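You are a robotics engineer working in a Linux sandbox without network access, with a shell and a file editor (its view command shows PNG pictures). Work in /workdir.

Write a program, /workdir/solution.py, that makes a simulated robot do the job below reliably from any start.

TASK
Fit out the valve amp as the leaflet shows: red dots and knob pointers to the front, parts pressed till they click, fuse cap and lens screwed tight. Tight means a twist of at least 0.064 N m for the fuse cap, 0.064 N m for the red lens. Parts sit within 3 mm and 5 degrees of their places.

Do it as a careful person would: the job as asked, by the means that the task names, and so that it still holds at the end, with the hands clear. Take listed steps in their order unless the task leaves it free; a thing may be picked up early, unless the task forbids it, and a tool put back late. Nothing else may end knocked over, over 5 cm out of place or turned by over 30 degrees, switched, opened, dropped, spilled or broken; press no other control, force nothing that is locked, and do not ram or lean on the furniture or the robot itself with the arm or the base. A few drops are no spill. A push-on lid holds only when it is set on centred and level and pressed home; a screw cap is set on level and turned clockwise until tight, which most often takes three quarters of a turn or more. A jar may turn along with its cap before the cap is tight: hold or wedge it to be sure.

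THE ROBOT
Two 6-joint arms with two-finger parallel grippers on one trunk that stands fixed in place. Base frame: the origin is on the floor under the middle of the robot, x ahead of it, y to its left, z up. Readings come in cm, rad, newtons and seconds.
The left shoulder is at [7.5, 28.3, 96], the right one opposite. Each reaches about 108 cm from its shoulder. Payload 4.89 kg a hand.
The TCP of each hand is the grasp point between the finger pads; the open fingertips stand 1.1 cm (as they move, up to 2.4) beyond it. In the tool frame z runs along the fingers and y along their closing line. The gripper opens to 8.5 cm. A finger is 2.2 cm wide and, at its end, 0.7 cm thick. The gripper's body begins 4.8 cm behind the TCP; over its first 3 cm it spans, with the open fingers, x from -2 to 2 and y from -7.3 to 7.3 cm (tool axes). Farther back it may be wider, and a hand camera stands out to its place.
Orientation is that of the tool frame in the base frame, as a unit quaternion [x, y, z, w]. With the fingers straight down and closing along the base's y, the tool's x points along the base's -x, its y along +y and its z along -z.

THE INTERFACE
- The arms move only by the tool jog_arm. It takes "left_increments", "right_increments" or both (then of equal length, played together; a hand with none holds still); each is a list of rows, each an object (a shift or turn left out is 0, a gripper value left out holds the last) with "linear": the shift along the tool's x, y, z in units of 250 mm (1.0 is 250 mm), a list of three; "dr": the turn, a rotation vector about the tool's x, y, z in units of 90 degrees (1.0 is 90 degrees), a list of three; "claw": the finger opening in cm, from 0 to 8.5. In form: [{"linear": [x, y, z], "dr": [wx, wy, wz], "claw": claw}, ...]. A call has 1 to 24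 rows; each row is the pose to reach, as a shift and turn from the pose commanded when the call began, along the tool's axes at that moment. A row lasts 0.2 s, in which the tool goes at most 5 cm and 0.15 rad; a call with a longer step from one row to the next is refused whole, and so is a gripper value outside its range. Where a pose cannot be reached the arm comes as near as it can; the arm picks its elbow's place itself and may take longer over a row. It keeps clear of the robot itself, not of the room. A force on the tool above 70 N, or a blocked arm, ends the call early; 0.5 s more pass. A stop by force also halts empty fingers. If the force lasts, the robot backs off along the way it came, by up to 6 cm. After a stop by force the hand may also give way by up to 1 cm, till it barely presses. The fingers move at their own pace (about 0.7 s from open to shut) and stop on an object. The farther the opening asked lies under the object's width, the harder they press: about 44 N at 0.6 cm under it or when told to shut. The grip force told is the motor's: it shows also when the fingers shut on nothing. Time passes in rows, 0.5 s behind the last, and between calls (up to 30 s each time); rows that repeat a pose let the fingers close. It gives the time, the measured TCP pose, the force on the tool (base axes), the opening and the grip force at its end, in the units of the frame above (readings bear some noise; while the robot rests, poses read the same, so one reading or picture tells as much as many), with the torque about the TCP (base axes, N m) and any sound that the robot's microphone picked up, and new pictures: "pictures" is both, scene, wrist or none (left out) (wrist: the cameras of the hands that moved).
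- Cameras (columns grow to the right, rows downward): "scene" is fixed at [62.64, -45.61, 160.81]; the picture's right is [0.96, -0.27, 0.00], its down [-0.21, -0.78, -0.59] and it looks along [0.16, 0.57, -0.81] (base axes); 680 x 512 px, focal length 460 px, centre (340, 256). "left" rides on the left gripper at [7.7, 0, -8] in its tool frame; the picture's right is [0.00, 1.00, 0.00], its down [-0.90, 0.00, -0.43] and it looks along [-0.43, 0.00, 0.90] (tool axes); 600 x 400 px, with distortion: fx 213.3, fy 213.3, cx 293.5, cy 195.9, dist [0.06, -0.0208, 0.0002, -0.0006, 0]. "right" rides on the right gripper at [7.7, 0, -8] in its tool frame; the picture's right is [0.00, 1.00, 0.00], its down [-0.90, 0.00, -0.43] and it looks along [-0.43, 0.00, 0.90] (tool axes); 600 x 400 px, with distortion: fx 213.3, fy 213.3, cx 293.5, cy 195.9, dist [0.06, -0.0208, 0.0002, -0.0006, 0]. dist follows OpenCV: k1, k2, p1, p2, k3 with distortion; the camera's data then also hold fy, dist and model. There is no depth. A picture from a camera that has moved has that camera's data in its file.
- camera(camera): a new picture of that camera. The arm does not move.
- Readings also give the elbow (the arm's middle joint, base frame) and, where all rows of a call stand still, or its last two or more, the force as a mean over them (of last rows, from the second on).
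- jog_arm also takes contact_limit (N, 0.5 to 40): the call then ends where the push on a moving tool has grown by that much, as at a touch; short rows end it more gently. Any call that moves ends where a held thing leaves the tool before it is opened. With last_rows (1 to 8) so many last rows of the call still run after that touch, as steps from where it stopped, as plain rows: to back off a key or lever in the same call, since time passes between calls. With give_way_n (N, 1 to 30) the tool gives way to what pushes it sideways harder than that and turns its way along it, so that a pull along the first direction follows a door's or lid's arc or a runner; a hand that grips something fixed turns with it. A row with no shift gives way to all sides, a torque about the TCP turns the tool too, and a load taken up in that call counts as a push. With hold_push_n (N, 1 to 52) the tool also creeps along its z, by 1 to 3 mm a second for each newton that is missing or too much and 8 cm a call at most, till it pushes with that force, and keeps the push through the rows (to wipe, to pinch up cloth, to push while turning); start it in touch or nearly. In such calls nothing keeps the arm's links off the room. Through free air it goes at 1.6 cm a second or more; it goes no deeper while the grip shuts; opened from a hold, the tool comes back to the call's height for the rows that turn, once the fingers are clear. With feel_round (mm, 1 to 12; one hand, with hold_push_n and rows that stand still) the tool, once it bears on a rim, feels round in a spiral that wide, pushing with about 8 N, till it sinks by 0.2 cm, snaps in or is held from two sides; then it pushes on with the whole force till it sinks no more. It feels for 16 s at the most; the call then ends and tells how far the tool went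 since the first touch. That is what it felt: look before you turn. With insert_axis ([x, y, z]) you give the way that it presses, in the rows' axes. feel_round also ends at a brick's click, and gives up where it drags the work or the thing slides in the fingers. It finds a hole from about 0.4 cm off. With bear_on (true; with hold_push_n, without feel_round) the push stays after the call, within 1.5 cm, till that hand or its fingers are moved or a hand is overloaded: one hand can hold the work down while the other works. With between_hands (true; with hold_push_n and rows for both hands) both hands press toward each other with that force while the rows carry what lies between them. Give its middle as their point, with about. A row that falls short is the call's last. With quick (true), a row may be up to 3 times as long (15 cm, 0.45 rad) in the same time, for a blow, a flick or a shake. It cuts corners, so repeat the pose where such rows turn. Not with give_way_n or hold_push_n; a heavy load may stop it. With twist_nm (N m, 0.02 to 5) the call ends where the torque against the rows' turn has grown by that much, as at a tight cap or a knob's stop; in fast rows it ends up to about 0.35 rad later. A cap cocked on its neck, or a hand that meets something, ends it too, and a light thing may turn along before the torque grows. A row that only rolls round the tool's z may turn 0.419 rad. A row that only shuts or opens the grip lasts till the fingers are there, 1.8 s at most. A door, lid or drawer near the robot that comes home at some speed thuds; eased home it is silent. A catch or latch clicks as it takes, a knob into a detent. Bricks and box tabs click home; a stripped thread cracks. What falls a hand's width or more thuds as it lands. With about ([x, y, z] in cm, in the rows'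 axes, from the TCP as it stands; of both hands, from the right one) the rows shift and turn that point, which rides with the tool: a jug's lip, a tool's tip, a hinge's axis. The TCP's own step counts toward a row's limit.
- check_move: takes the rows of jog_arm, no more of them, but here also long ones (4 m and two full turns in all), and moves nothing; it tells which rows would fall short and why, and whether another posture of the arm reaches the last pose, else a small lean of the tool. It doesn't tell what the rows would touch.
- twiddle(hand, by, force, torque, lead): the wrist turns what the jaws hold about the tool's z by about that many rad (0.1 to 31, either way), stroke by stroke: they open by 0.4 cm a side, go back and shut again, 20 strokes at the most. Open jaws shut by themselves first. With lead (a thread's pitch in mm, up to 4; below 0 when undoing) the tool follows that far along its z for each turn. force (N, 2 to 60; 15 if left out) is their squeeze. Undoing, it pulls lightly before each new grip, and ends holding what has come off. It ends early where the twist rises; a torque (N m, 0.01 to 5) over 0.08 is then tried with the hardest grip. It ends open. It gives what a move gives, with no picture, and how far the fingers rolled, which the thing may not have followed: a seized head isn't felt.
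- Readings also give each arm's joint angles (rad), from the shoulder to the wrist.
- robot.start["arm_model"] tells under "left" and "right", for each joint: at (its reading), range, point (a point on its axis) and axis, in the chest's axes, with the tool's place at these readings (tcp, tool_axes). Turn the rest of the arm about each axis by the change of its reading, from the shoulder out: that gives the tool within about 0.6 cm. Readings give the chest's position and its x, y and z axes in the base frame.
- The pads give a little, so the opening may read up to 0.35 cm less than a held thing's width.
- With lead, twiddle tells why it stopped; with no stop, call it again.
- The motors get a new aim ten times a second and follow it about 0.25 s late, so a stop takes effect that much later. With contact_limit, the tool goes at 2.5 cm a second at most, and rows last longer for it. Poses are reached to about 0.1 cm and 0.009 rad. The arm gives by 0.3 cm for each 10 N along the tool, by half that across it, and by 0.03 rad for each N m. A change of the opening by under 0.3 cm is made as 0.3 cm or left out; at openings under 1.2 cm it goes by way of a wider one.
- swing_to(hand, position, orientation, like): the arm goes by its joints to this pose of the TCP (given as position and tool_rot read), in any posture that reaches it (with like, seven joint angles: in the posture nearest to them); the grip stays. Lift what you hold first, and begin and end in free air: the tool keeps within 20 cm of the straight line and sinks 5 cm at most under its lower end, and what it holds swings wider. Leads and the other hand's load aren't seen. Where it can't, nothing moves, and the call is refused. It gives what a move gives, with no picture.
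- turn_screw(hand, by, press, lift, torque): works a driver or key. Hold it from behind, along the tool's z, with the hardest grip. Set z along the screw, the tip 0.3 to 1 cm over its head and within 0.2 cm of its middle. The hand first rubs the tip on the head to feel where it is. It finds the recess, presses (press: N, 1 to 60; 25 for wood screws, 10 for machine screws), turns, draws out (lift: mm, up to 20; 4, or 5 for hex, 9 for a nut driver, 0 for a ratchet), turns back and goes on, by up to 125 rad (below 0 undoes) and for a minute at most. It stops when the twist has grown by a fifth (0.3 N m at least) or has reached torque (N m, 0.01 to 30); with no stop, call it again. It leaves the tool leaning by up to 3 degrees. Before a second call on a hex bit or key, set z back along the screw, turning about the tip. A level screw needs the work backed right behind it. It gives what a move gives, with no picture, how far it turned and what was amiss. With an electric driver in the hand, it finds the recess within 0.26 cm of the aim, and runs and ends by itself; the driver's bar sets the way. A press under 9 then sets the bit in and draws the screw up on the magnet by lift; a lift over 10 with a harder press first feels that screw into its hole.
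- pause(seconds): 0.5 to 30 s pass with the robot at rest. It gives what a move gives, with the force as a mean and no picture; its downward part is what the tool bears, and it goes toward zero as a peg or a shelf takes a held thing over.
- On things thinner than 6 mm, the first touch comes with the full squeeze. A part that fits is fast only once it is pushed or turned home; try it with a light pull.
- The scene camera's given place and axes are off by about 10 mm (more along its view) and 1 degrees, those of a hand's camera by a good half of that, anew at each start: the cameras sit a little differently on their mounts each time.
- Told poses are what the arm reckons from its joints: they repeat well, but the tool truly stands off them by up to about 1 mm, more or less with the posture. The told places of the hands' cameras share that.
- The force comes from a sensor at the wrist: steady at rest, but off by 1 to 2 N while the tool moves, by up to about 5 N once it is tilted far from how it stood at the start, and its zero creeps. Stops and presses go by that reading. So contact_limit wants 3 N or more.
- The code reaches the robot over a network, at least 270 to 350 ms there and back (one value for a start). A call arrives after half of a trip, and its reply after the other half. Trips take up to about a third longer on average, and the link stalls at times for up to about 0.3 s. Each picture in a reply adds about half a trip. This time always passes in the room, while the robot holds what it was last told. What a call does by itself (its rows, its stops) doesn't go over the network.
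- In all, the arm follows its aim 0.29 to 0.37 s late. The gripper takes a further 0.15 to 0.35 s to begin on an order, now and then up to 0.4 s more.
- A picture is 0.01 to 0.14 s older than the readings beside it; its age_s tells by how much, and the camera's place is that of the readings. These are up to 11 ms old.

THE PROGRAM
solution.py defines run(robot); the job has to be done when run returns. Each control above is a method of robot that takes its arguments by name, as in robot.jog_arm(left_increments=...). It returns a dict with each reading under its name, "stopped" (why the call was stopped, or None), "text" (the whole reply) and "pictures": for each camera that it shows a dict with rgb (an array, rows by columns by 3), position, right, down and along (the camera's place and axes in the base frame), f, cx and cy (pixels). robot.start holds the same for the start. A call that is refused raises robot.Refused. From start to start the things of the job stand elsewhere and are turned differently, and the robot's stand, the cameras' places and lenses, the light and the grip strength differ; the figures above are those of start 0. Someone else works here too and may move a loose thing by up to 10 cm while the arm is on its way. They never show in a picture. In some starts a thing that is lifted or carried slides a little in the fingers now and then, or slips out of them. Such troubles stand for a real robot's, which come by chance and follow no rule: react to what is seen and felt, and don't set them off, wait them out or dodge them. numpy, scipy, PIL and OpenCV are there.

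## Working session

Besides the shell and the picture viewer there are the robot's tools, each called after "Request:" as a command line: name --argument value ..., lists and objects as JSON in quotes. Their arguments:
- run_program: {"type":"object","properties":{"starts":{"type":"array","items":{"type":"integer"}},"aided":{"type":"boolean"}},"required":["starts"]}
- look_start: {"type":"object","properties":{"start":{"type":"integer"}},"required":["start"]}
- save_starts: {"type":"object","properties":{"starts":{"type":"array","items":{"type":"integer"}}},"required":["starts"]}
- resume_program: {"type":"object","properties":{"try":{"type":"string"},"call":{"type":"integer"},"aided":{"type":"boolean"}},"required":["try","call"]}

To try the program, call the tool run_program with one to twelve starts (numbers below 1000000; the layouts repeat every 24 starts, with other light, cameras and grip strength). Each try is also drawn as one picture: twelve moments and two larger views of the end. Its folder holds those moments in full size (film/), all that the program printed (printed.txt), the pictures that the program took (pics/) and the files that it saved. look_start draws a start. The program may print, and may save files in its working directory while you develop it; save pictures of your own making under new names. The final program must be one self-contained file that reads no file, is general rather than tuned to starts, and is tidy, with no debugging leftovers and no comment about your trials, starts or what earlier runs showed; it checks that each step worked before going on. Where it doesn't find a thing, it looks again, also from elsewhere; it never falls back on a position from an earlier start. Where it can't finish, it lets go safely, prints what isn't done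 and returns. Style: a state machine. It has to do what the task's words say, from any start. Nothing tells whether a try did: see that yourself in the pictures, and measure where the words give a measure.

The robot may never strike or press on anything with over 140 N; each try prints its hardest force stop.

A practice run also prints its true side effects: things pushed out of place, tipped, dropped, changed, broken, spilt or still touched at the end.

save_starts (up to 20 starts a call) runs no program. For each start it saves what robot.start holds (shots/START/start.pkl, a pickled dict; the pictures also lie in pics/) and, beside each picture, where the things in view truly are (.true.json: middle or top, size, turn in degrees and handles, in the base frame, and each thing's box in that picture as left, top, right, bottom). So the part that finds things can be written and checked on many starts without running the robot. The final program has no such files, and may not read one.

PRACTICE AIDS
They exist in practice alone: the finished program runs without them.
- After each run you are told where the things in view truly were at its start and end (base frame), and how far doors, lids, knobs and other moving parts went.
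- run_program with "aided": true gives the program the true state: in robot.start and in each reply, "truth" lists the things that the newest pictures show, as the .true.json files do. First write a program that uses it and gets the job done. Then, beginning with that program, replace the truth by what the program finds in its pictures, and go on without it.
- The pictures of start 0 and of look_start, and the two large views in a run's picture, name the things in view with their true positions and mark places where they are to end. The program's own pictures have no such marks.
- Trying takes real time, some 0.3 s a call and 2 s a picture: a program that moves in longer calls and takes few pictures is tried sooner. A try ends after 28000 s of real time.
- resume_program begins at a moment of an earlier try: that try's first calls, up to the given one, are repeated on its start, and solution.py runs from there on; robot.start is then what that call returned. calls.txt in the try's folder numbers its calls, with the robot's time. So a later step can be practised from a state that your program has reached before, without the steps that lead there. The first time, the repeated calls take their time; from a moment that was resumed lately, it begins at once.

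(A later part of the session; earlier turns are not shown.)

```bash
cd /workdir && ls && wc -l src/* && cat build.sh && cat src/e_motion.py
```

```text
build.sh
dev
log.txt
pics
runs
shots
solution.py
src
start0
tools_list.py
v
   274 src/a_geometry.py
   283 src/b_models.py
   401 src/c_vision.py
   294 src/d_bench.py
   248 src/e_motion.py
   189 src/f_planning.py
   570 src/g_fitter.py
  2259 total
#!/bin/sh
# ./build.sh -> final file; ./build.sh dev [extra.py] -> with logging hooks
cd /workdir; cat src/[a-z]*.py > solution.py
[ "$1" = dev ] && cat dev/hooks.py $2 >> solution.py
python -c "import solution" && wc -l solution.py


# ---------------------------------------------------------------- moving the arms

class Setback(Exception):
    """A step did not work; the state machine decides how to go on."""


class Rig:
    """The robot with its newest readings, and what each hand holds."""

    def __init__(self, robot, bench):
        self.robot, self.bench, self.readings = robot, bench, dict(robot.start)
        self.cameras = {name: Camera() for name in ("scene", *SIDE)}
        self.held, self.parked, self.clicked = dict.fromkeys(SIDE), set(), False

    def tool(self, hand):
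        return pose_of(Rotation.from_quat(self.readings[hand + "_tool_rot"]).as_matrix(),
                       self.readings[hand + "_position"])

    def gap(self, hand):
        return round(float(np.clip(self.readings[hand + "_finger_gap"], 0, WIDE_OPEN)), 1)

    def force(self, hand):
        return np.array(self.readings[hand + "_wrist_force"])

    def pinches(self, hand):
        """Whether the fingers press on something between them."""
        return self.readings[hand + "_grip_force"] > 3 and self.gap(hand) > 0.15

    def call(self, control, **arguments):
        try:
            reply = getattr(self.robot, control)(**arguments)
        except self.robot.Refused as refusal:
            raise Setback(f"{control} was refused: {refusal}")
        self.readings.update(reply)
        self.clicked |= "snap" in str(reply.get("heard"))
        return reply

    def view(self, name, picture=None):
        picture = picture or self.call("camera", camera=name)["pictures"][name]
        screens = [solid.moved(self.tool(hand)) for hand in SIDE for solid in gripper_solids(self.gap(hand))]
        return View(picture, self.cameras[name], screens, self.tool(name) if name in SIDE else None)

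    def jog(self, hand, poses, claw=None, **options):
        """Go through these tool poses, a row each, till a call is stopped."""
        for first in range(0, len(poses), 24):
            steps = inverse(self.tool(hand)) @ poses[first:first + 24]
            turns = Rotation.from_matrix(steps[:, :3, :3]).as_rotvec()
            rows = [{"linear": (origin(step) / 25).tolist(), "dr": (by / (np.pi / 2)).tolist()}
                    for step, by in zip(steps, turns)]
            if claw is not None:
                rows = [dict(row, claw=float(claw)) for row in rows]
            reply = self.call("jog_arm", **{hand + "_increments": rows}, **options)
            if reply["stopped"]:
                break
        return reply

    def grip(self, hand, claw):
        return self.call("jog_arm", **{hand + "_increments": [{"claw": float(claw)}]})

    def follow(self, hand, path, step, claw=None, **options):
        """Follow a finely drawn path, easing in and out, at `step` cm a row."""
        change = inverse(path[:-1]) @ path[1:]
        turns = Rotation.from_matrix(change[:, :3, :3]).magnitude()
        progress = np.r_[0, np.cumsum(np.maximum(length(origin(change)) / step, turns / 0.125))]
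        total = progress[-1]
        rows = int(total + 1.5) + 1
        pace = np.minimum(np.minimum(np.arange(1, rows + 1), np.arange(rows, 0, -1)), 2)
        at = np.interp(np.cumsum(pace) / pace.sum() * total, progress, np.arange(len(path)))
        below = np.minimum(at.astype(int), len(change) - 1)
        poses = path[below] @ part_way(change[below], at - below)
        return self.jog(hand, poses, claw, **options)

    def slide(self, hand, goal, step=1.0, claw=None, **options):
        """Go straight to the goal."""
        start = self.tool(hand)
        return self.follow(hand, start @ part_way(inverse(start) @ goal, np.linspace(0, 1, 9)), step, claw, **options)

    def settle(self, hand, goal):
        for _ in range(2):
            miss = inverse(self.tool(hand)) @ goal
            if length(origin(miss)) < 0.04 and Rotation.from_matrix(miss[:3, :3]).magnitude() < 0.004:
                return
            self.slide(hand, goal)

    def balls(self, hand, gap=None):
        """Balls that cover the gripper and what it holds, in the tool's frame."""
        balls, held = gripper_balls(self.gap(hand) if gap is None else gap), self.held[hand]
        return np.concatenate([balls, place_balls(held.pose, held.kind.balls)]) if held else balls

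    def body(self, hand):
        """Balls that cover a whole arm where it is now."""
        tool = self.tool(hand)
        return np.concatenate([place_balls(tool, self.balls(hand)), arm_at(hand, posture_for(hand, tool)[0])[1]])

    def route(self, hand, goal, claw=None):
        """The shortest of a family of arches to the goal that keeps clear of everything."""
        start, end = posture_for(hand, np.array([self.tool(hand), goal]))[0]
        balls = self.balls(hand) if claw is None else np.concatenate([self.balls(hand), gripper_balls(claw)])
        solids, other = self.bench.obstacles(), self.body(OTHER[hand])
        t = np.linspace(0, 1, 41)[:, None]
        blend = t ** 3 * (10 - 15 * t + 6 * t * t)
        best = (-np.inf, None)
        arches = sorted(product((0, 3, 6, 10, 15, 21, 28), (0, 6, 14, 24)), key=lambda arch: arch[0] + 1.5 * arch[1])
        for lift, back in [(None, 0), *arches]:
            postures = start + blend * (end - start)
            if lift is not None:
                top = max(start[2], end[2]) + lift
                postures[:, 2] += (1 - t[:, 0] ** 5 - (1 - t[:, 0]) ** 5) * (top - postures[:, 2])
                postures[:, 1] -= back * np.sin(np.pi * t[:, 0]) ** 2
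            limit = max(REACH - 1.5, length(start[1:3]), length(end[1:3]))
            postures[:, 1] = np.clip(postures[:, 1], 22, np.sqrt(limit ** 2 - postures[:, 2] ** 2))
            path, arm = arm_at(hand, postures)
            moving = np.concatenate([place_balls(path, balls), arm], 1)
            room = np.minimum(clearance(moving, solids), gap_between(moving, other) - 1)
            gone = np.r_[0, np.cumsum(length(np.diff(origin(path), axis=0)))]
            wanted = np.minimum(np.minimum(room[0] + 0.2 * gone, room[-1] + 0.2 * (gone[-1] - gone)) - 0.15, 2.2)
            best = max(best, ((room - wanted).min(), path), key=lambda option: option[0])
            if best[0] >= 0:
                break
        if best[0] < -0.7:
            raise Setback(f"no clear way for the {hand} arm")
        return best[1]

    def travel(self, hand, goal, claw=None):
        """Go to the goal through free air, with the other arm out of the way."""
        self.park(OTHER[hand])
        self.parked.discard(hand)
        self.fly(hand, goal, claw)

    def fly(self, hand, goal, claw=None):
        cramped = claw and clearance(place_balls(self.tool(hand), gripper_balls(claw)), self.bench.obstacles()) < 1
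        path = self.route(hand, goal, None if cramped else claw)
        reply = self.follow(hand, path, 2.6 if self.held[hand] else 4.0, None if cramped else claw)
        if reply["stopped"] or length(origin(self.tool(hand)) - origin(goal)) > 1.5:
            raise Setback(f"the {hand} arm did not get through: {reply['stopped']}")
        if cramped:
            self.grip(hand, claw)

    def park(self, hand):
        """Draw the arm back, out of the other's way."""
        if hand in self.parked:
            return
        middle = heading(origin(self.bench.amp) - shoulder(hand))
        swing, far, high = grid(np.arange(-10, 61, 10), (42, 50), (104, 112))
        tools = (shift(*shoulder(hand)[:2], high) @ turn("z", middle + SIDE[hand] * swing) @ shift(far)
                 @ turn("z", 180) @ POINTING_DOWN)
        posture, slack = posture_for(hand, tools)
        moving = np.concatenate([place_balls(tools, self.balls(hand)), arm_at(hand, posture)[1]], 1)
        room = clearance(moving, self.bench.obstacles(), cap=5)
        self.fly(hand, tools[np.argmax(10 * room + np.minimum(slack, 5) - 0.2 * np.abs(swing - 50) - 0.1 * (far + high))])
        self.parked.add(hand)

    def viewpoints(self, hand, target, toward, distance, roll=None):
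        """Tool poses, best first, whose camera sees the target from about `toward` and `distance`."""
        count = 2500
        spread = RANDOM.uniform(0, 1, (count, 1)) ** 2
        ways = unit(unit(toward) + 0.7 * spread * RANDOM.normal(size=(count, 3)))
        far = distance * (1 + 1.2 * spread[:, 0] * RANDOM.uniform(0, 1, count))
        sight = turn("y", -RANDOM.uniform(12, 28, count)) @ turn("x", RANDOM.uniform(-10, 10, count))
        tools = aimed(target + ways * far[:, None], -ways, RANDOM.normal(size=(count, 3)))
        tools = tools @ inverse(sight) @ shift(*-CAMERA_IN_TOOL)
        posture, slack = posture_for(hand, tools)
        now = posture_for(hand, self.tool(hand))[0]
        cost = (angle(ways, toward) / 12 + 5 * np.log(far / distance) + angle(axis_of(tools, "z"), -UP) / 50
                + 0.5 * np.abs(posture - now)[:, 3:].sum(1))
        if roll is not None:
            cost += angle(axis_of(tools, "x")[:, :2], roll[:2]) / 20
        solids, other = self.bench.obstacles(), self.body(OTHER[hand])
        for solid in self.bench.solids():
            cost += 4 * (solid.depth(target, ways.astype(np.float32)) < far)
        reached = np.flatnonzero(slack > 1.5)
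        for these in np.array_split(reached[np.argsort(cost[reached])], 5):
            moving = np.concatenate([place_balls(tools[these], self.balls(hand, WIDE_OPEN)),
                                     arm_at(hand, posture[these])[1]], 1)
            high = (moving[..., 2] - moving[..., 3]).min(1) > PLATE_HEIGHT + TABLE + 7
            yield from tools[these[high & (clearance(moving, solids) > 1.5) & (gap_between(moving, other) > 3)]]

    def look(self, hand, target, toward, distance, roll=None):
        """A picture of the target, or None if the hand can't get one."""
        self.park(OTHER[hand])
        for tool in islice(self.viewpoints(hand, target, toward, distance, roll), 4):
            try:
                self.route(hand, tool, WIDE_OPEN)
            except Setback:
                continue
            self.travel(hand, tool, WIDE_OPEN)
            return self.still_view(hand)

    def still_view(self, hand):
        self.call("jog_arm", **{hand + "_increments": [{}]})
        return self.view(hand)

    def lower(self, hand, depth):
        """Go straight down till something is touched, or by this depth."""
        return self.slide(hand, shift(z=-depth) @ self.tool(hand), 0.5, contact_limit=4.5)

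    def feel_round(self, hand, millimetres):
        """Feel round for the hole under a light push; tells whether the part sank into it."""
        down = -UP @ self.tool(hand)[:3, :3]
        slant = {"insert_axis": down.tolist()} if down[2] < 0.995 else {}
        rows = {hand + "_increments": [{}] * 8}
        return self.call("jog_arm", **rows, hold_push_n=8, feel_round=millimetres, **slant)["stopped"]

    def give_way(self, hand, free):
        """Go along with a push from the side till the force is about what it was in free air."""
        for _ in range(4):
            aside = (self.force(hand) - free) * [1, 1, 0]
            if length(aside) > 3:
                self.nudge(hand, 0.02 * aside)

    def nudge(self, hand, way):
        """Move the arm's aim by this vector, whether or not the tool can follow."""
        way = way @ self.tool(hand)[:3, :3] / 25
        return self.call("jog_arm", **{hand + "_increments": [{"linear": (way * min(i / 3, 1)).tolist()} for i in range(1, 6)]})

    def press(self, hand, force, travel):
        """Press down harder and harder till it clicks, slides, or has gone this far or hard; then ease off."""
        start, depth, last = origin(self.tool(hand)), 0.0, 0.0
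        while not self.clicked and depth < 5 and start[2] - self.tool(hand)[2, 3] < travel:
            now = self.force(hand)[2]
            if now > force - 2 or 20 < now < last + 2:
                break
            step, last = float(np.clip(0.04 * (force - now), 0.1, 0.35)), now
            if self.nudge(hand, -step * UP)["stopped"]:
                return
            depth += step
        self.nudge(hand, origin(self.tool(hand)) - (start - depth * UP))

    def twist(self, hand):
        """The torque against a clockwise turn, as a mean of the last reading and a new one."""
        last = self.readings[hand + "_moment"][2]
        return (last + self.call("pause", seconds=0.5)[hand + "_moment"][2]) / 2

    def is_hemmed_in(self, hand):
        """Whether the held part, lifted a little, meets a wall on either side."""
        across, pushes = axis_of(self.tool(hand), "y"), []
        for way in (0.2 * UP, 0.35 * across, -0.7 * across, 0.35 * across - 0.2 * UP):
            self.nudge(hand, way)
            pushes.append(dot(self.force(hand), across))
        return min(pushes[0] - pushes[1], pushes[2] - pushes[0]) > 2


def part_way(step, share):
    """A share of a step: its shift along a straight line, its turn about a fixed axis."""
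    turns = Rotation.from_matrix(step[..., :3, :3]).as_rotvec()
    return pose_of(spin(turns * share[:, None])[:, :3, :3], origin(step) * share[:, None])
```

Request:
save_starts --starts '[31]'

```text
shots/31: start.pkl, pics/000_scene.true.json, pics/000_right.true.json, pics/000_left.true.json
```

```bash
cd /workdir && cat src/a_geometry.py
```

```text
"""Fits out the valve amp in the leaflet's order.

The program finds the amp, calibrates the hand cameras on its red dots and then, part by part,
finds the part by fitting its shape to pictures, plans a grasp, sets the part down and takes it
anew where that is needed, and presses or screws it home. `Fitter` at the end is the state machine.

Lengths are in cm, and poses are 4x4 matrices (or stacks of them). The amp's frame has its origin
in the middle of the top plate, x towards the back and y to the left. A part's frame has its
origin in the middle of its foot, z towards its top and x towards its red dot or pointer.
"""
from contextlib import suppress
from dataclasses import dataclass, field, replace
from functools import cached_property, lru_cache
from itertools import combinations, islice, product

import cv2
import numpy as np
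from scipy.ndimage import gaussian_filter, grey_dilation
from scipy.optimize import least_squares
from scipy.spatial.transform import Rotation

RANDOM = np.random.default_rng(0)
UP = np.array([0.0, 0.0, 1.0])


# ---------------------------------------------------------------- geometry

def pose_of(rotation, position):
    rotation, position = np.asarray(rotation, float), np.asarray(position, float)
    pose = np.zeros(np.broadcast_shapes(rotation.shape[:-2], position.shape[:-1]) + (4, 4))
    pose[..., :3, :3], pose[..., :3, 3], pose[..., 3, 3] = rotation, position, 1
    return pose


def vectors(*parts):
    return np.stack(np.broadcast_arrays(*parts), -1).astype(float)


def shift(x=0.0, y=0.0, z=0.0):
    return pose_of(np.eye(3), vectors(x, y, z))


def spin(rotation_vectors):
    flat = Rotation.from_rotvec(np.reshape(rotation_vectors, (-1, 3))).as_matrix()
    return pose_of(flat.reshape(np.shape(rotation_vectors) + (3,)), np.zeros(3))


def turn(axis, degrees):
    i, j = {"x": (1, 2), "y": (2, 0), "z": (0, 1)}[axis]
    pose = np.tile(np.eye(4), np.shape(degrees) + (1, 1))
    pose[..., i, i] = pose[..., j, j] = np.cos(np.radians(degrees))
    pose[..., j, i] = np.sin(np.radians(degrees))
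    pose[..., i, j] = -pose[..., j, i]
    return pose


def inverse(pose):
    rotation = np.swapaxes(pose[..., :3, :3], -1, -2)
    return pose_of(rotation, -(rotation @ pose[..., :3, 3:])[..., 0])


def place(pose, points):
    """Points (M, 3) given in each pose's frame, in the outer frame: (..., M, 3)."""
    return np.asarray(points, float) @ np.swapaxes(pose[..., :3, :3], -1, -2) + pose[..., None, :3, 3]


def origin(pose):
    return pose[..., :3, 3]


def axis_of(pose, name):
    return pose[..., :3, "xyz".index(name)]


def length(v):
    return np.sqrt(dot(v, v))


def unit(v):
    return v / np.maximum(length(v), 1e-9)[..., None]


def dot(a, b):
    return np.einsum("...i,...i->...", a, b)


def angle(a, b):
    return np.degrees(np.arccos(np.clip(dot(unit(a), unit(b)), -1, 1)))


def heading(v):
    return np.degrees(np.arctan2(v[..., 1], v[..., 0]))


def wrap(degrees):
    return (degrees + 180) % 360 - 180


def aimed(position, z, x):
    """The pose whose z axis is `z` and whose x axis lies as near to `x` as it can."""
    z, x = np.broadcast_arrays(unit(np.asarray(z, float)), np.asarray(x, float))
    y = unit(np.cross(z, x))
    return pose_of(np.stack([np.cross(y, z), y, z], -1), position)


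def grid(*ranges):
    """All combinations of the ranges' values, as one flat array for each range."""
    return [a.ravel() for a in np.meshgrid(*[np.asarray(r, float) for r in ranges], indexing="ij")]


def in_batches(function, rows, size):
    """The function's values for all rows, worked out a few at a time to spare memory."""
    return np.concatenate([function(rows[first:first + size]) for first in range(0, max(len(rows), 1), size)])


@dataclass
class Solid:
    """A box, or a cylinder along its z if `round`."""
    pose: np.ndarray
    half: np.ndarray
    round: bool = False

    def moved(self, pose):
        return Solid(pose @ self.pose, self.half, self.round)

    def distance(self, points):
        local = np.abs((points - origin(self.pose).astype(points.dtype)) @ self.pose[:3, :3].astype(points.dtype))
        x, y, z = (local[..., i] - float(self.half[i]) for i in range(3))
        side = np.hypot(local[..., 0], local[..., 1]) - float(self.half[0]) if self.round else _corner(x, y)
        return _corner(side, z)

    def depth(self, eye, rays):
        """How far each ray goes from the eye till it meets the solid."""
        start = ((eye - origin(self.pose)) @ self.pose[:3, :3]).astype(np.float32)
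        x, y, z = (self.pose[:3, :3].T.astype(np.float32) @ rays.T) + np.float32(1e-9)
        spans = [((-h - s) / r, (h - s) / r) for h, s, r in zip(self.half.astype(np.float32), start, (x, y, z))]
        if self.round:
            a, b = x * x + y * y, x * start[0] + y * start[1]
            root = np.sqrt(np.maximum(b * b - a * (start[0] ** 2 + start[1] ** 2 - float(self.half[0]) ** 2), 0))
            spans[:2] = [((-b - root) / a, (-b + root) / a)]
        near = np.max([np.minimum(*s) for s in spans], 0)
        far = np.min([np.maximum(*s) for s in spans], 0)
        return np.where((near < far) & (near > 0), near, np.float32(np.inf))


def _corner(a, b):
    return np.hypot(np.maximum(a, 0), np.maximum(b, 0)) + np.minimum(np.maximum(a, b), 0)


def box(x, y, z):
    low, high = np.sort(np.array([x, y, z], float)).T
    return Solid(shift(*(low + high) / 2), (high - low) / 2)


def cylinder(x, y, radius, z):
    return Solid(shift(x, y, (z[0] + z[1]) / 2), np.array([radius, radius, (z[1] - z[0]) / 2]), True)


def place_balls(pose, balls):
    """Balls (M, 4) are centres with radii."""
    centres = place(pose, balls[:, :3])
    return np.concatenate([centres, np.broadcast_to(balls[:, 3:], centres.shape[:-1] + (1,))], -1)


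def clearance(balls, solids, cap=3.0):
    """For each set of balls (..., M, 4), its least distance from the solids, up to `cap`."""
    sets = balls.reshape((-1,) + balls.shape[-2:]).astype(np.float32)
    least = np.full(len(sets), cap, np.float32)
    if len(sets):
        middle = sets[..., :3].mean(0)
        spread = (length(sets[..., :3] - middle) + sets[..., 3]).max(0)
        for solid in solids:
            near = sets[:, solid.distance(middle) - spread < cap]
            if near.size:
                least = np.minimum(least, (solid.distance(near[..., :3]) - near[..., 3]).min(1))
    return least.reshape(balls.shape[:-2])


def gap_between(balls, others):
    """For each set of balls (..., M, 4), its least distance from the matching set of others."""
    a, b = balls[..., :3], others[..., :3]
    squares = dot(a, a)[..., :, None] + dot(b, b)[..., None, :] - 2 * a @ np.swapaxes(b, -1, -2)
    return (np.sqrt(np.maximum(squares, 0)) - balls[..., :, None, 3] - others[..., None, :, 3]).min((-1, -2))


# ---------------------------------------------------------------- the robot's shape

SIDE = {"left": 1, "right": -1}
OTHER = {"left": "right", "right": "left"}
UPPER_ARM, FOREARM, WRIST_ACROSS, WRIST_AHEAD, TOOL_LENGTH = 42.5, 39.2, 13.4, 10.0, 24.2
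REACH = UPPER_ARM + FOREARM
CAMERA_IN_TOOL = np.array([7.7, 0.0, -8.0])
POINTING_DOWN = np.diag([1.0, -1.0, -1.0, 1.0])
WIDE_OPEN = 8.5


def shoulder(hand):
    return np.array([6.0, 42.0 * SIDE[hand], 96.0])


def posture_for(hand, tool):
    """The arm's posture at tool poses, and how far (in cm or the like) it is from its limits.

    A posture is: the heading of the arm's plane, the wrist's distance and height in that plane,
    and the wrist's pitch, swing and roll."""
    side, along, across = SIDE[hand], axis_of(tool, "z"), axis_of(tool, "x")
    wrist = origin(tool) - TOOL_LENGTH * along - shoulder(hand)
    radius = np.maximum(length(wrist[..., :2]), WRIST_ACROSS + 1)
    plane = np.arctan2(wrist[..., 1], wrist[..., 0]) + side * np.arcsin(WRIST_ACROSS / radius)
    out, normal = vectors(np.cos(plane), np.sin(plane), 0), vectors(-np.sin(plane), np.cos(plane), 0)
    link = unit(np.cross(along, normal))
    pitch = np.arctan2(-link[..., 2], dot(link, out))
    swing = np.arccos(np.clip(-side * dot(along, normal), -1, 1))
    roll = np.arctan2(dot(np.cross(link, across), along), -dot(link, across))
    wrist = wrist - WRIST_AHEAD * link
    posture = vectors(plane, dot(wrist, out), wrist[..., 2], pitch, swing, roll)
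    slack = np.min([REACH - length(posture[..., 1:3]), posture[..., 1] - 22, 30 * (3.02 - np.abs(roll)),
                    30 * (np.sin(swing) - 0.35), 30 * (1.2 - pitch), 30 * (pitch + 1.7)], 0)
    return posture, slack


def arm_at(hand, posture):
    """The tool's poses at these postures, and balls that cover the arm's links."""
    side = SIDE[hand]
    plane, far, high, pitch, swing, roll = (posture[..., i, None] for i in range(6))
    out = np.cos(plane) * [1, 0, 0] + np.sin(plane) * [0, 1, 0]
    normal = np.cross(UP, out)
    link = np.cos(pitch) * out - np.sin(pitch) * UP
    along = -side * np.cos(swing) * normal + np.sin(swing) * np.cross(normal, link)
    first = shoulder(hand) + far * out + high * UP
    second = first - side * WRIST_ACROSS * normal
    third = second + WRIST_AHEAD * link
    tool = aimed(third + TOOL_LENGTH * along, along, -np.cos(roll) * link + np.sin(roll) * np.cross(along, link))
    span = np.hypot(far, high)
    rise = np.arctan2(high, far) + np.arccos(np.clip(
        (span ** 2 + UPPER_ARM ** 2 - FOREARM ** 2) / (2 * span * UPPER_ARM), -1, 1))
    elbow = shoulder(hand) + UPPER_ARM * (np.cos(rise) * out + np.sin(rise) * UP)
    balls = [(elbow + t * (first - elbow), 5.5) for t in np.linspace(0, 1, 7)]
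    balls += [(shoulder(hand) + t * (elbow - shoulder(hand)) - side * 13.8 * normal, 7) for t in (0.4, 0.6, 0.8, 1)]
    balls += [((first + second) / 2, 4.5), (second, 5.8), (third, 5.8)]
    return tool, np.stack([np.concatenate([c, np.full_like(plane, r)], -1) for c, r in balls], -2)


def fingertip(gap):
    """How far the fingertips stand beyond the TCP at this opening."""
    return 2.4 + 5.7 * (np.sqrt(1 - ((gap / 2 - 0.586) / 5.7) ** 2) - 0.9947)


@lru_cache(None)
def gripper_balls(gap):
    """Balls that cover the gripper and its camera, in the tool's frame."""
    y, z = gap / 2, fingertip(gap)
    finger = [(x, y + 0.35, z - 0.35, 0.35) for x in (-0.75, 0, 0.75)]
    finger += [(x, y + out, z - back, 0.1) for x in (-1, 1) for out, back in ((0.1, 0.1), (0.6, 0.1), (1.25, 0.9))]
    finger += [(x, y + 0.68, z - back, 0.68) for x in (-0.5, 0.5) for back in (1.2, 2.1, 3, 3.9)]
    finger += [(x, y + out, z - 5.1, 0.75) for x in (-0.65, 0.65) for out in (0.95, 1.8, 2.6)]
    for t in (0.3, 0.6, 0.9):
        finger += [(x, (1 - t) * (y + 0.95) + t * 1.3, (1 - t) * (z - 5.1) - t * 8.3, 0.8) for x in (-1.2, 1.2)]
        finger += [(0, (1 - t) * (y + 2.6) + t * 6, (1 - t) * (z - 5.1) - t * (8.5 - 0.26 * gap), 1.1)]
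    body = [(0, y, -6.8, 2) for y in (-1, 1)] + [(0, y, -9, 2.7) for y in (-2, 2)]
    body += [(0, 0, -z, 4.1) for z in (12.8, 16, 19.5)] + [(-3.8, y, -10.3, 2.1) for y in (-0.7, 0.7)]
    body += [(8.2, 0, -9.3, 2), (5.5, 0, -11, 1.2)]
    return np.array(finger + [(x, -y, z, r) for x, y, z, r in finger] + body)


def gripper_solids(gap):
    """What a hand's camera sees of its own gripper, in the tool's frame."""
    y, z = gap / 2, fingertip(gap)
    solids = [box((-2.1, 2.1), (-3, 3), (-10, -4.7))]
    for s in (-1, 1):
        solids += [box((-1.2, 1.2), (s * (y - 0.05), s * (y + 1.45)), (z - 4.4, z + 0.1)),
                   box((-1.5, 1.5), (s * y, s * (y + 3.4)), (z - 5.7, z - 4.2)),
                   box((-2.05, 2.05), (s * 0.6 * y, s * 7.3), (-8.5, z - 4.6))]
    return solids
```

```bash
cd /workdir && sed -n 1,300p src/g_fitter.py
```

```text
# ---------------------------------------------------------------- the job

# A look is a point on the bench, the way from it to the camera (both in the amp's frame) and the distance.
DOT_LOOKS = [((0, 4, 0), (-0.5, 0.1, 1), 24), ((0, 4, 0), (-0.3, 0.55, 1), 20), ((0, 4, 0), (-0.45, -0.35, 1), 20),
             ((0, -2, 0), (-0.2, 0, 1), 18), ((0, 7, 0), (-0.7, 0, 1), 18)]
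DOT_ROLLS = (0, -75, 75, 40, -40)
BENCH_LOOKS = [((0, 30, -4), (-0.8, -0.1, 1), 27), ((2, 30, -4), (0, 0, 1), 28), ((2, 44, -5), (-0.1, -0.2, 1), 27),
               ((-4, 44, -5), (-0.6, 0, 1), 27), ((-14, 28, -5), (-0.3, 0, 1), 27),
               ((0, -26, -4), (-0.8, 0.1, 1), 27), ((0, -26, -4), (0, 0, 1), 28), ((12, -26, -5), (-0.3, 0.2, 1), 27),
               ((12, -34, -5), (-0.3, -0.5, 1), 27), ((-6, -40, -5), (-0.3, -0.2, 1), 27)]
SETBACKS_PER_PART, CLEAR_MARK, TIGHT = 10, 0.13, 0.064


@dataclass
class Strokes:
    """The hand's strokes at a screwed part: from the roll `first` to `last` about the tool's pose `centre`.

    `surplus` adds up by how much the twist was above TIGHT at each small step since the last free stroke."""
    centre: np.ndarray
    first: float
    last: float
    turned: float = 0.0
    surplus: float = 0.0

    def at(self, roll):
        return self.centre @ turn("z", roll)

    def roll(self, tool):
        return heading(axis_of(inverse(self.centre) @ tool, "x"))

    def follow(self, start, tool, force):
        """Count a stroke, and move the centre towards the thread's axis by how the stroke pulled the tool aside."""
        stroke = self.roll(tool) - start
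        self.turned += stroke
        if stroke > 30:
            self.surplus = 0.0
            pull = (origin(tool) - origin(self.centre) + 0.01 * force) * [1, 1, 0]
            self.centre = shift(*0.25 * (pull - np.cross(UP, pull) / np.tan(np.radians(stroke / 2)))) @ self.centre


class Fitter:
    """The state machine: each state is a method that does one step, checks it and returns the next state."""

    def __init__(self, robot):
        self.bench = Bench()
        self.rig, self.planner = Rig(robot, self.bench), Planner(self.bench)
        self.jobs = [(kind, seat) for kind in ORDER for seat in kind.seats]
        self.start_views = [self.rig.view(name, picture) for name, picture in robot.start["pictures"].items()]
        self.views, self.wrong_amps, self.mistaken = [], [], []
        self.hand = self.part = self.plan = self.last_seen = self.sightings = self.as_gripped = self.strokes = None
        self.setbacks = self.searches = self.moves = 0

    def run(self):
        state = self.find_amp
        while state:
            try:
                state = state()
            except Setback as setback:
                print(f"{state.__name__}: {setback}")
                self.setbacks, self.moves = self.setbacks + 1, 0
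                self.planner.boldness = 0.7 * self.setbacks
                state = self.recover if self.setbacks < SETBACKS_PER_PART else self.give_up

    @property
    def seat(self):
        return self.bench.seat(*self.jobs[0])

    @property
    def held(self):
        """The held part in the base frame."""
        held = self.rig.held[self.hand]
        return replace(held, pose=self.rig.tool(self.hand) @ held.pose)

    def nearest_hand(self, point):
        return min(self.planner.hands, key=lambda hand: length(point - shoulder(hand)))

    def look_at_bench(self, hand, point, way, distance, roll=0):
        amp = self.bench.amp
        return self.rig.look(hand, place(amp, [point])[0], amp[:3, :3] @ way, distance,
                             axis_of(amp @ turn("z", 180 + roll), "x"))

    # ------------------------------------------------------------ states: finding things

    def find_amp(self):
        """Find the amp, and calibrate both hands' cameras on its red dots."""
        bench, sightings, hands = self.bench, [], []
        bench.amp = guess_amp(self.start_views, self.wrong_amps)
        if bench.amp is None:
            return self.give_up
        for hand in sorted(SIDE, key=lambda hand: length(origin(bench.amp) - shoulder(hand))):
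            found = []
            for (point, way, distance), roll in zip(DOT_LOOKS, DOT_ROLLS):
                view = len(found) < 3 and self.look_at_bench(
                    hand, point, np.multiply(way, [1, SIDE[hand], 1]), distance, roll * SIDE[hand])
                dots, pixels = match_dots(view, bench.amp, bench.solids(), 4.5) if view else ([], [])
                if len(dots) >= 5:
                    found.append((view, dots, pixels))
                    bench.amp = adjust(bench.amp, sightings + found, [self.rig.cameras[name] for name in hands + [hand]])
            if len(found) >= 2:
                sightings, hands = sightings + found, hands + [hand]
        if not hands:
            self.wrong_amps.append(bench.amp)
            self.start_views = [self.rig.view("scene"), *self.start_views]
            raise Setback("the amp is not where it seemed to be")
        self.planner.hands, self.sightings = hands, sightings
        return self.survey

    def survey(self):
        """Look over the whole bench, each time from somewhat different places."""
        bench, views = self.bench, []
        looks = [(self.nearest_hand(place(bench.amp, [point])[0]), point, way, distance)
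                 for point, way, distance in BENCH_LOOKS]
        for hand, point, way, distance in sorted(looks, key=lambda look: look[0] in self.rig.parked):
            other = min(self.searches, 1) * RANDOM.normal(size=(2, 3)) * [1, 1, 0]
            views.append(self.look_at_bench(hand, point + 5 * other[0], way + 0.3 * other[1], distance))
        self.views, self.last_seen = [view for view in views if view], None
        if self.sightings:
            self.views += [view for view, _, _ in self.sightings]
            self.calibrate()
        if not bench.leaflet:
            bench.find_leaflet(self.views)
        return self.take_stock

    def calibrate(self):
        """Refine the amp's pose and the cameras' places and colours by the first survey's pictures."""
        bench, cameras = self.bench, [self.rig.cameras[hand] for hand in self.planner.hands]
        sightings = [(view, *match_dots(view, bench.amp, bench.solids(), 0.6)) for view in self.views]
        bench.amp = adjust(bench.amp, [one for one in sightings if len(one[1]) >= 3], cameras)
        for view in self.views:
            view.relocate()
        for camera in cameras:
            camera.grey = tray_grey([view for view in self.views if view.camera is camera], bench.amp, bench.solids())
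        self.sightings = None

    def look_around(self):
        """Look, from several sides, around the place where a part was last seen."""
        middle = place(inverse(self.bench.amp), [self.last_seen])[0] * [1, 1, 0] + [0, 0, FOAM]
        hand, ways = self.nearest_hand(self.last_seen), outward(np.array([180, 100, 260, 0]) + RANDOM.uniform(-30, 30))
        views = [self.look_at_bench(hand, middle + 3 * way, 0.45 * way + UP, 24) for way in ways]
        self.views = [view for view in views if view]
        return self.take_stock

    def take_stock(self):
        """Find every part that is still to be fitted, and look closely at the doubtful ones."""
        bench, mistakes = self.bench, len(self.mistaken)
        while True:
            doubtful = [part for kind in PLAINEST_FIRST for part in self.gather(kind)]
            if not any(map(bench.missing, ORDER)):
                bench.unseen = None
            mistaken = [part for part in sorted(doubtful, key=lambda part: part.middle[1]) if self.is_mistaken(part)]
            self.mistaken += mistaken
            if not mistaken or len(self.mistaken) > mistakes + 5:
                break
        if not any(map(bench.missing, ORDER)):
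            self.searches = 0
            return self.choose
        self.searches += 1
        if self.searches == 3:
            self.mistaken = []
        can_go_on = any(part.kind is self.jobs[0][0] for part in bench.loose)
        if self.searches <= (3 if can_go_on else 5):
            return self.look_around if self.last_seen is not None and self.searches == 1 else self.survey
        if not can_go_on:
            print(f"can't find a {self.jobs[0][0].name}")
            return self.give_up
        bench.unseen, self.searches = None, 0
        return self.choose

    def gather(self, kind):
        """Note down the missing parts of a kind that the views show. Gives those that need a closer look."""
        bench, found, rival = self.bench, [], 0

        def is_new(part):
            return not any(map(part.overlaps, bench.loose + [other for other in self.mistaken if other.kind is kind]))

        if bench.missing(kind):
            bench.loose += list(filter(is_new, bench.in_holes(kind, self.views)))[:bench.missing(kind)]
        for part in filter(is_new, bench.search(kind, self.views, self.last_seen) if bench.missing(kind) else []):
            if not bench.missing(kind):
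                rival = part.merit
                break
            found.append(bench.polish(part, self.views))
            bench.loose.append(found[-1])
        for view in self.views:
            view.maps.clear()
        return [part for part in found if part.merit - oddness(kind, part.spot) < max(PLAIN, rival + 0.06)]

    def is_mistaken(self, part):
        with suppress(Setback):
            return not self.examine(self.nearest_hand(part.middle), part)

    def examine(self, hand, part):
        """Take close pictures of a part and fit it anew. Gives the pictures, or none if the part isn't there."""
        kind, bench = part.kind, self.bench
        front = heading(shoulder(hand) - part.middle)
        if part.stance == LYING:
            along = heading(axis_of(part.pose, "z"))
            sides = [along + np.clip(wrap(front - along), -25, 25), front,
                     along + 180 + np.clip(wrap(front - along - 180), -25, 25)]
        else:
            front = heading(-axis_of(bench.amp, "x"))
            sides = [front - 40, front + 40]
        views, found = [], None
        for side in sides + [front - 90, front + 90, front]:
            way = (0.3 if side == front else 0.8) * outward(side) + UP
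            views += filter(None, [self.rig.look(hand, part.middle, way, 13 + 0.8 * kind.height)])
            if len(views) >= len(sides):
                found = bench.best_fit(part, views)
                if found.merit < FAINT or found.lead > 0.05:
                    break
        if not views:
            raise Setback(f"can't get a look at the {kind.name}")
        found = found or bench.best_fit(part, views)
        if found.merit < FAINT:
            bench.loose.remove(part)
            return []
        part.pose, part.spot, part.merit, part.marked = found.pose, found.spot, found.merit, False
        return views

    def read_mark(self, hand, part, views):
        """Find the dot or pointer of a standing part, going round it; if it doesn't show, it's on the far side."""
        front = heading(-axis_of(self.bench.amp, "x"))
        for side in (0, 100, -100, 160, -160, None):
            degrees, clarity = find_mark(part.kind, part.pose, self.bench.evidence(views, part))
            if clarity > (0.3 if part.kind in (SMALL_VALVE, KNOB) else 0.18) or side is None:
                break
            views += filter(None, [self.rig.look(hand, part.middle, outward(front + side) + UP, 16)])
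        part.marked = clarity > 0.08
        if not part.marked:
            degrees = heading(-unit(place(inverse(part.pose), [view.eye for view in views])).sum(0))
        part.pose = part.pose @ turn("z", degrees)

    # ------------------------------------------------------------ states: moving a part

    def choose(self):
        """Choose the part, of the kind that is next, which is the easiest to pick up."""
        if not self.jobs:
            return self.finish
        parts = [part for part in self.bench.loose if part.kind is self.jobs[0][0]]
        if not parts:
            return self.survey
        strains = {part: self.planner.strains(part, part) for part in parts}
        self.part = self.part if self.part in parts and not self.setbacks else min(parts, key=lambda p: strains[p].min())
        direct = strains[self.part].min(2) + np.minimum(self.planner.at_seat(self.seat, self.part).min(2), 6)
        self.hand = self.planner.hands[direct.min(1).argmin()] if np.isfinite(direct.min()) else self.nearest_hand(
            self.part.middle)
        return self.inspect

    def inspect(self):
        """Look closely at the part and at what lies around it, and plan its move."""
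        part = self.part
        if part.misses >= 4 and part.merit < PLAIN:
            self.mistaken.append(part)
            return self.lose(part)
        views = self.examine(self.hand, part)
        if not views:
            return self.lose(part)
        for other in self.bench.vanished(views):
            if other is not part and not self.examine(self.hand, other):
                return self.lose(other)
        if part.kind.mark and part.stance in (UPRIGHT, IN_HOLE):
            self.read_mark(self.hand, part, views)
        self.plan = self.planner.plan(part, self.seat)
        if np.isinf(self.plan.cost) or (part.misses % 3 == 2 and part.stance == LYING):
            self.plan = min(self.plan, self.planner.rescue(part), key=lambda plan: plan.cost)
        self.moves += 1
        if np.isinf(self.plan.cost) or self.moves > 8:
            raise Setback(f"no way to move the {part.kind.name}")
        self.hand, self.views = self.plan.hand, views
        return self.pick

    def lose(self, part):
        """A part is not where it was: look for it."""
        print(f"the {part.kind.name} is no longer where it was")
        self.bench.loose = [other for other in self.bench.loose if other is not part]
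        self.bench.unseen = FALLEN_CAGE_ZONE if part.kind is CAGE else CLUTTER_ZONE
        self.last_seen, self.searches = part.middle, 0
        return self.look_around

    def pick(self):
        rig, hand, part, plan = self.rig, self.hand, self.part, self.plan
        tool = part.pose @ plan.grasp
        opening = self.planner.opening(plan.width, tool, part)
        part.misses += 1
        rig.travel(hand, tool @ shift(z=-BACK_OFF), opening)
        evidence = self.bench.evidence([rig.still_view(hand)], part)
        in_sight = evidence[0].shows(part.balls[:, :3]).mean() > 0.5
        if in_sight and part.misses == 1 and judge(part.kind, part.pose[None], evidence, 1.5)[0] < 0.05:
            raise Setback(f"the {part.kind.name} does not show at its place")
        reply = rig.slide(hand, tool, 0.5, contact_limit=7)
        short = length(origin(rig.tool(hand)) - origin(tool))
        if short < 0.35:
            if not reply["stopped"]:
                rig.settle(hand, tool)
            rig.grip(hand, max(plan.width - 0.8, 0))
            if self.holds_firmly():
                return self.lift
            rig.grip(hand, opening)
```

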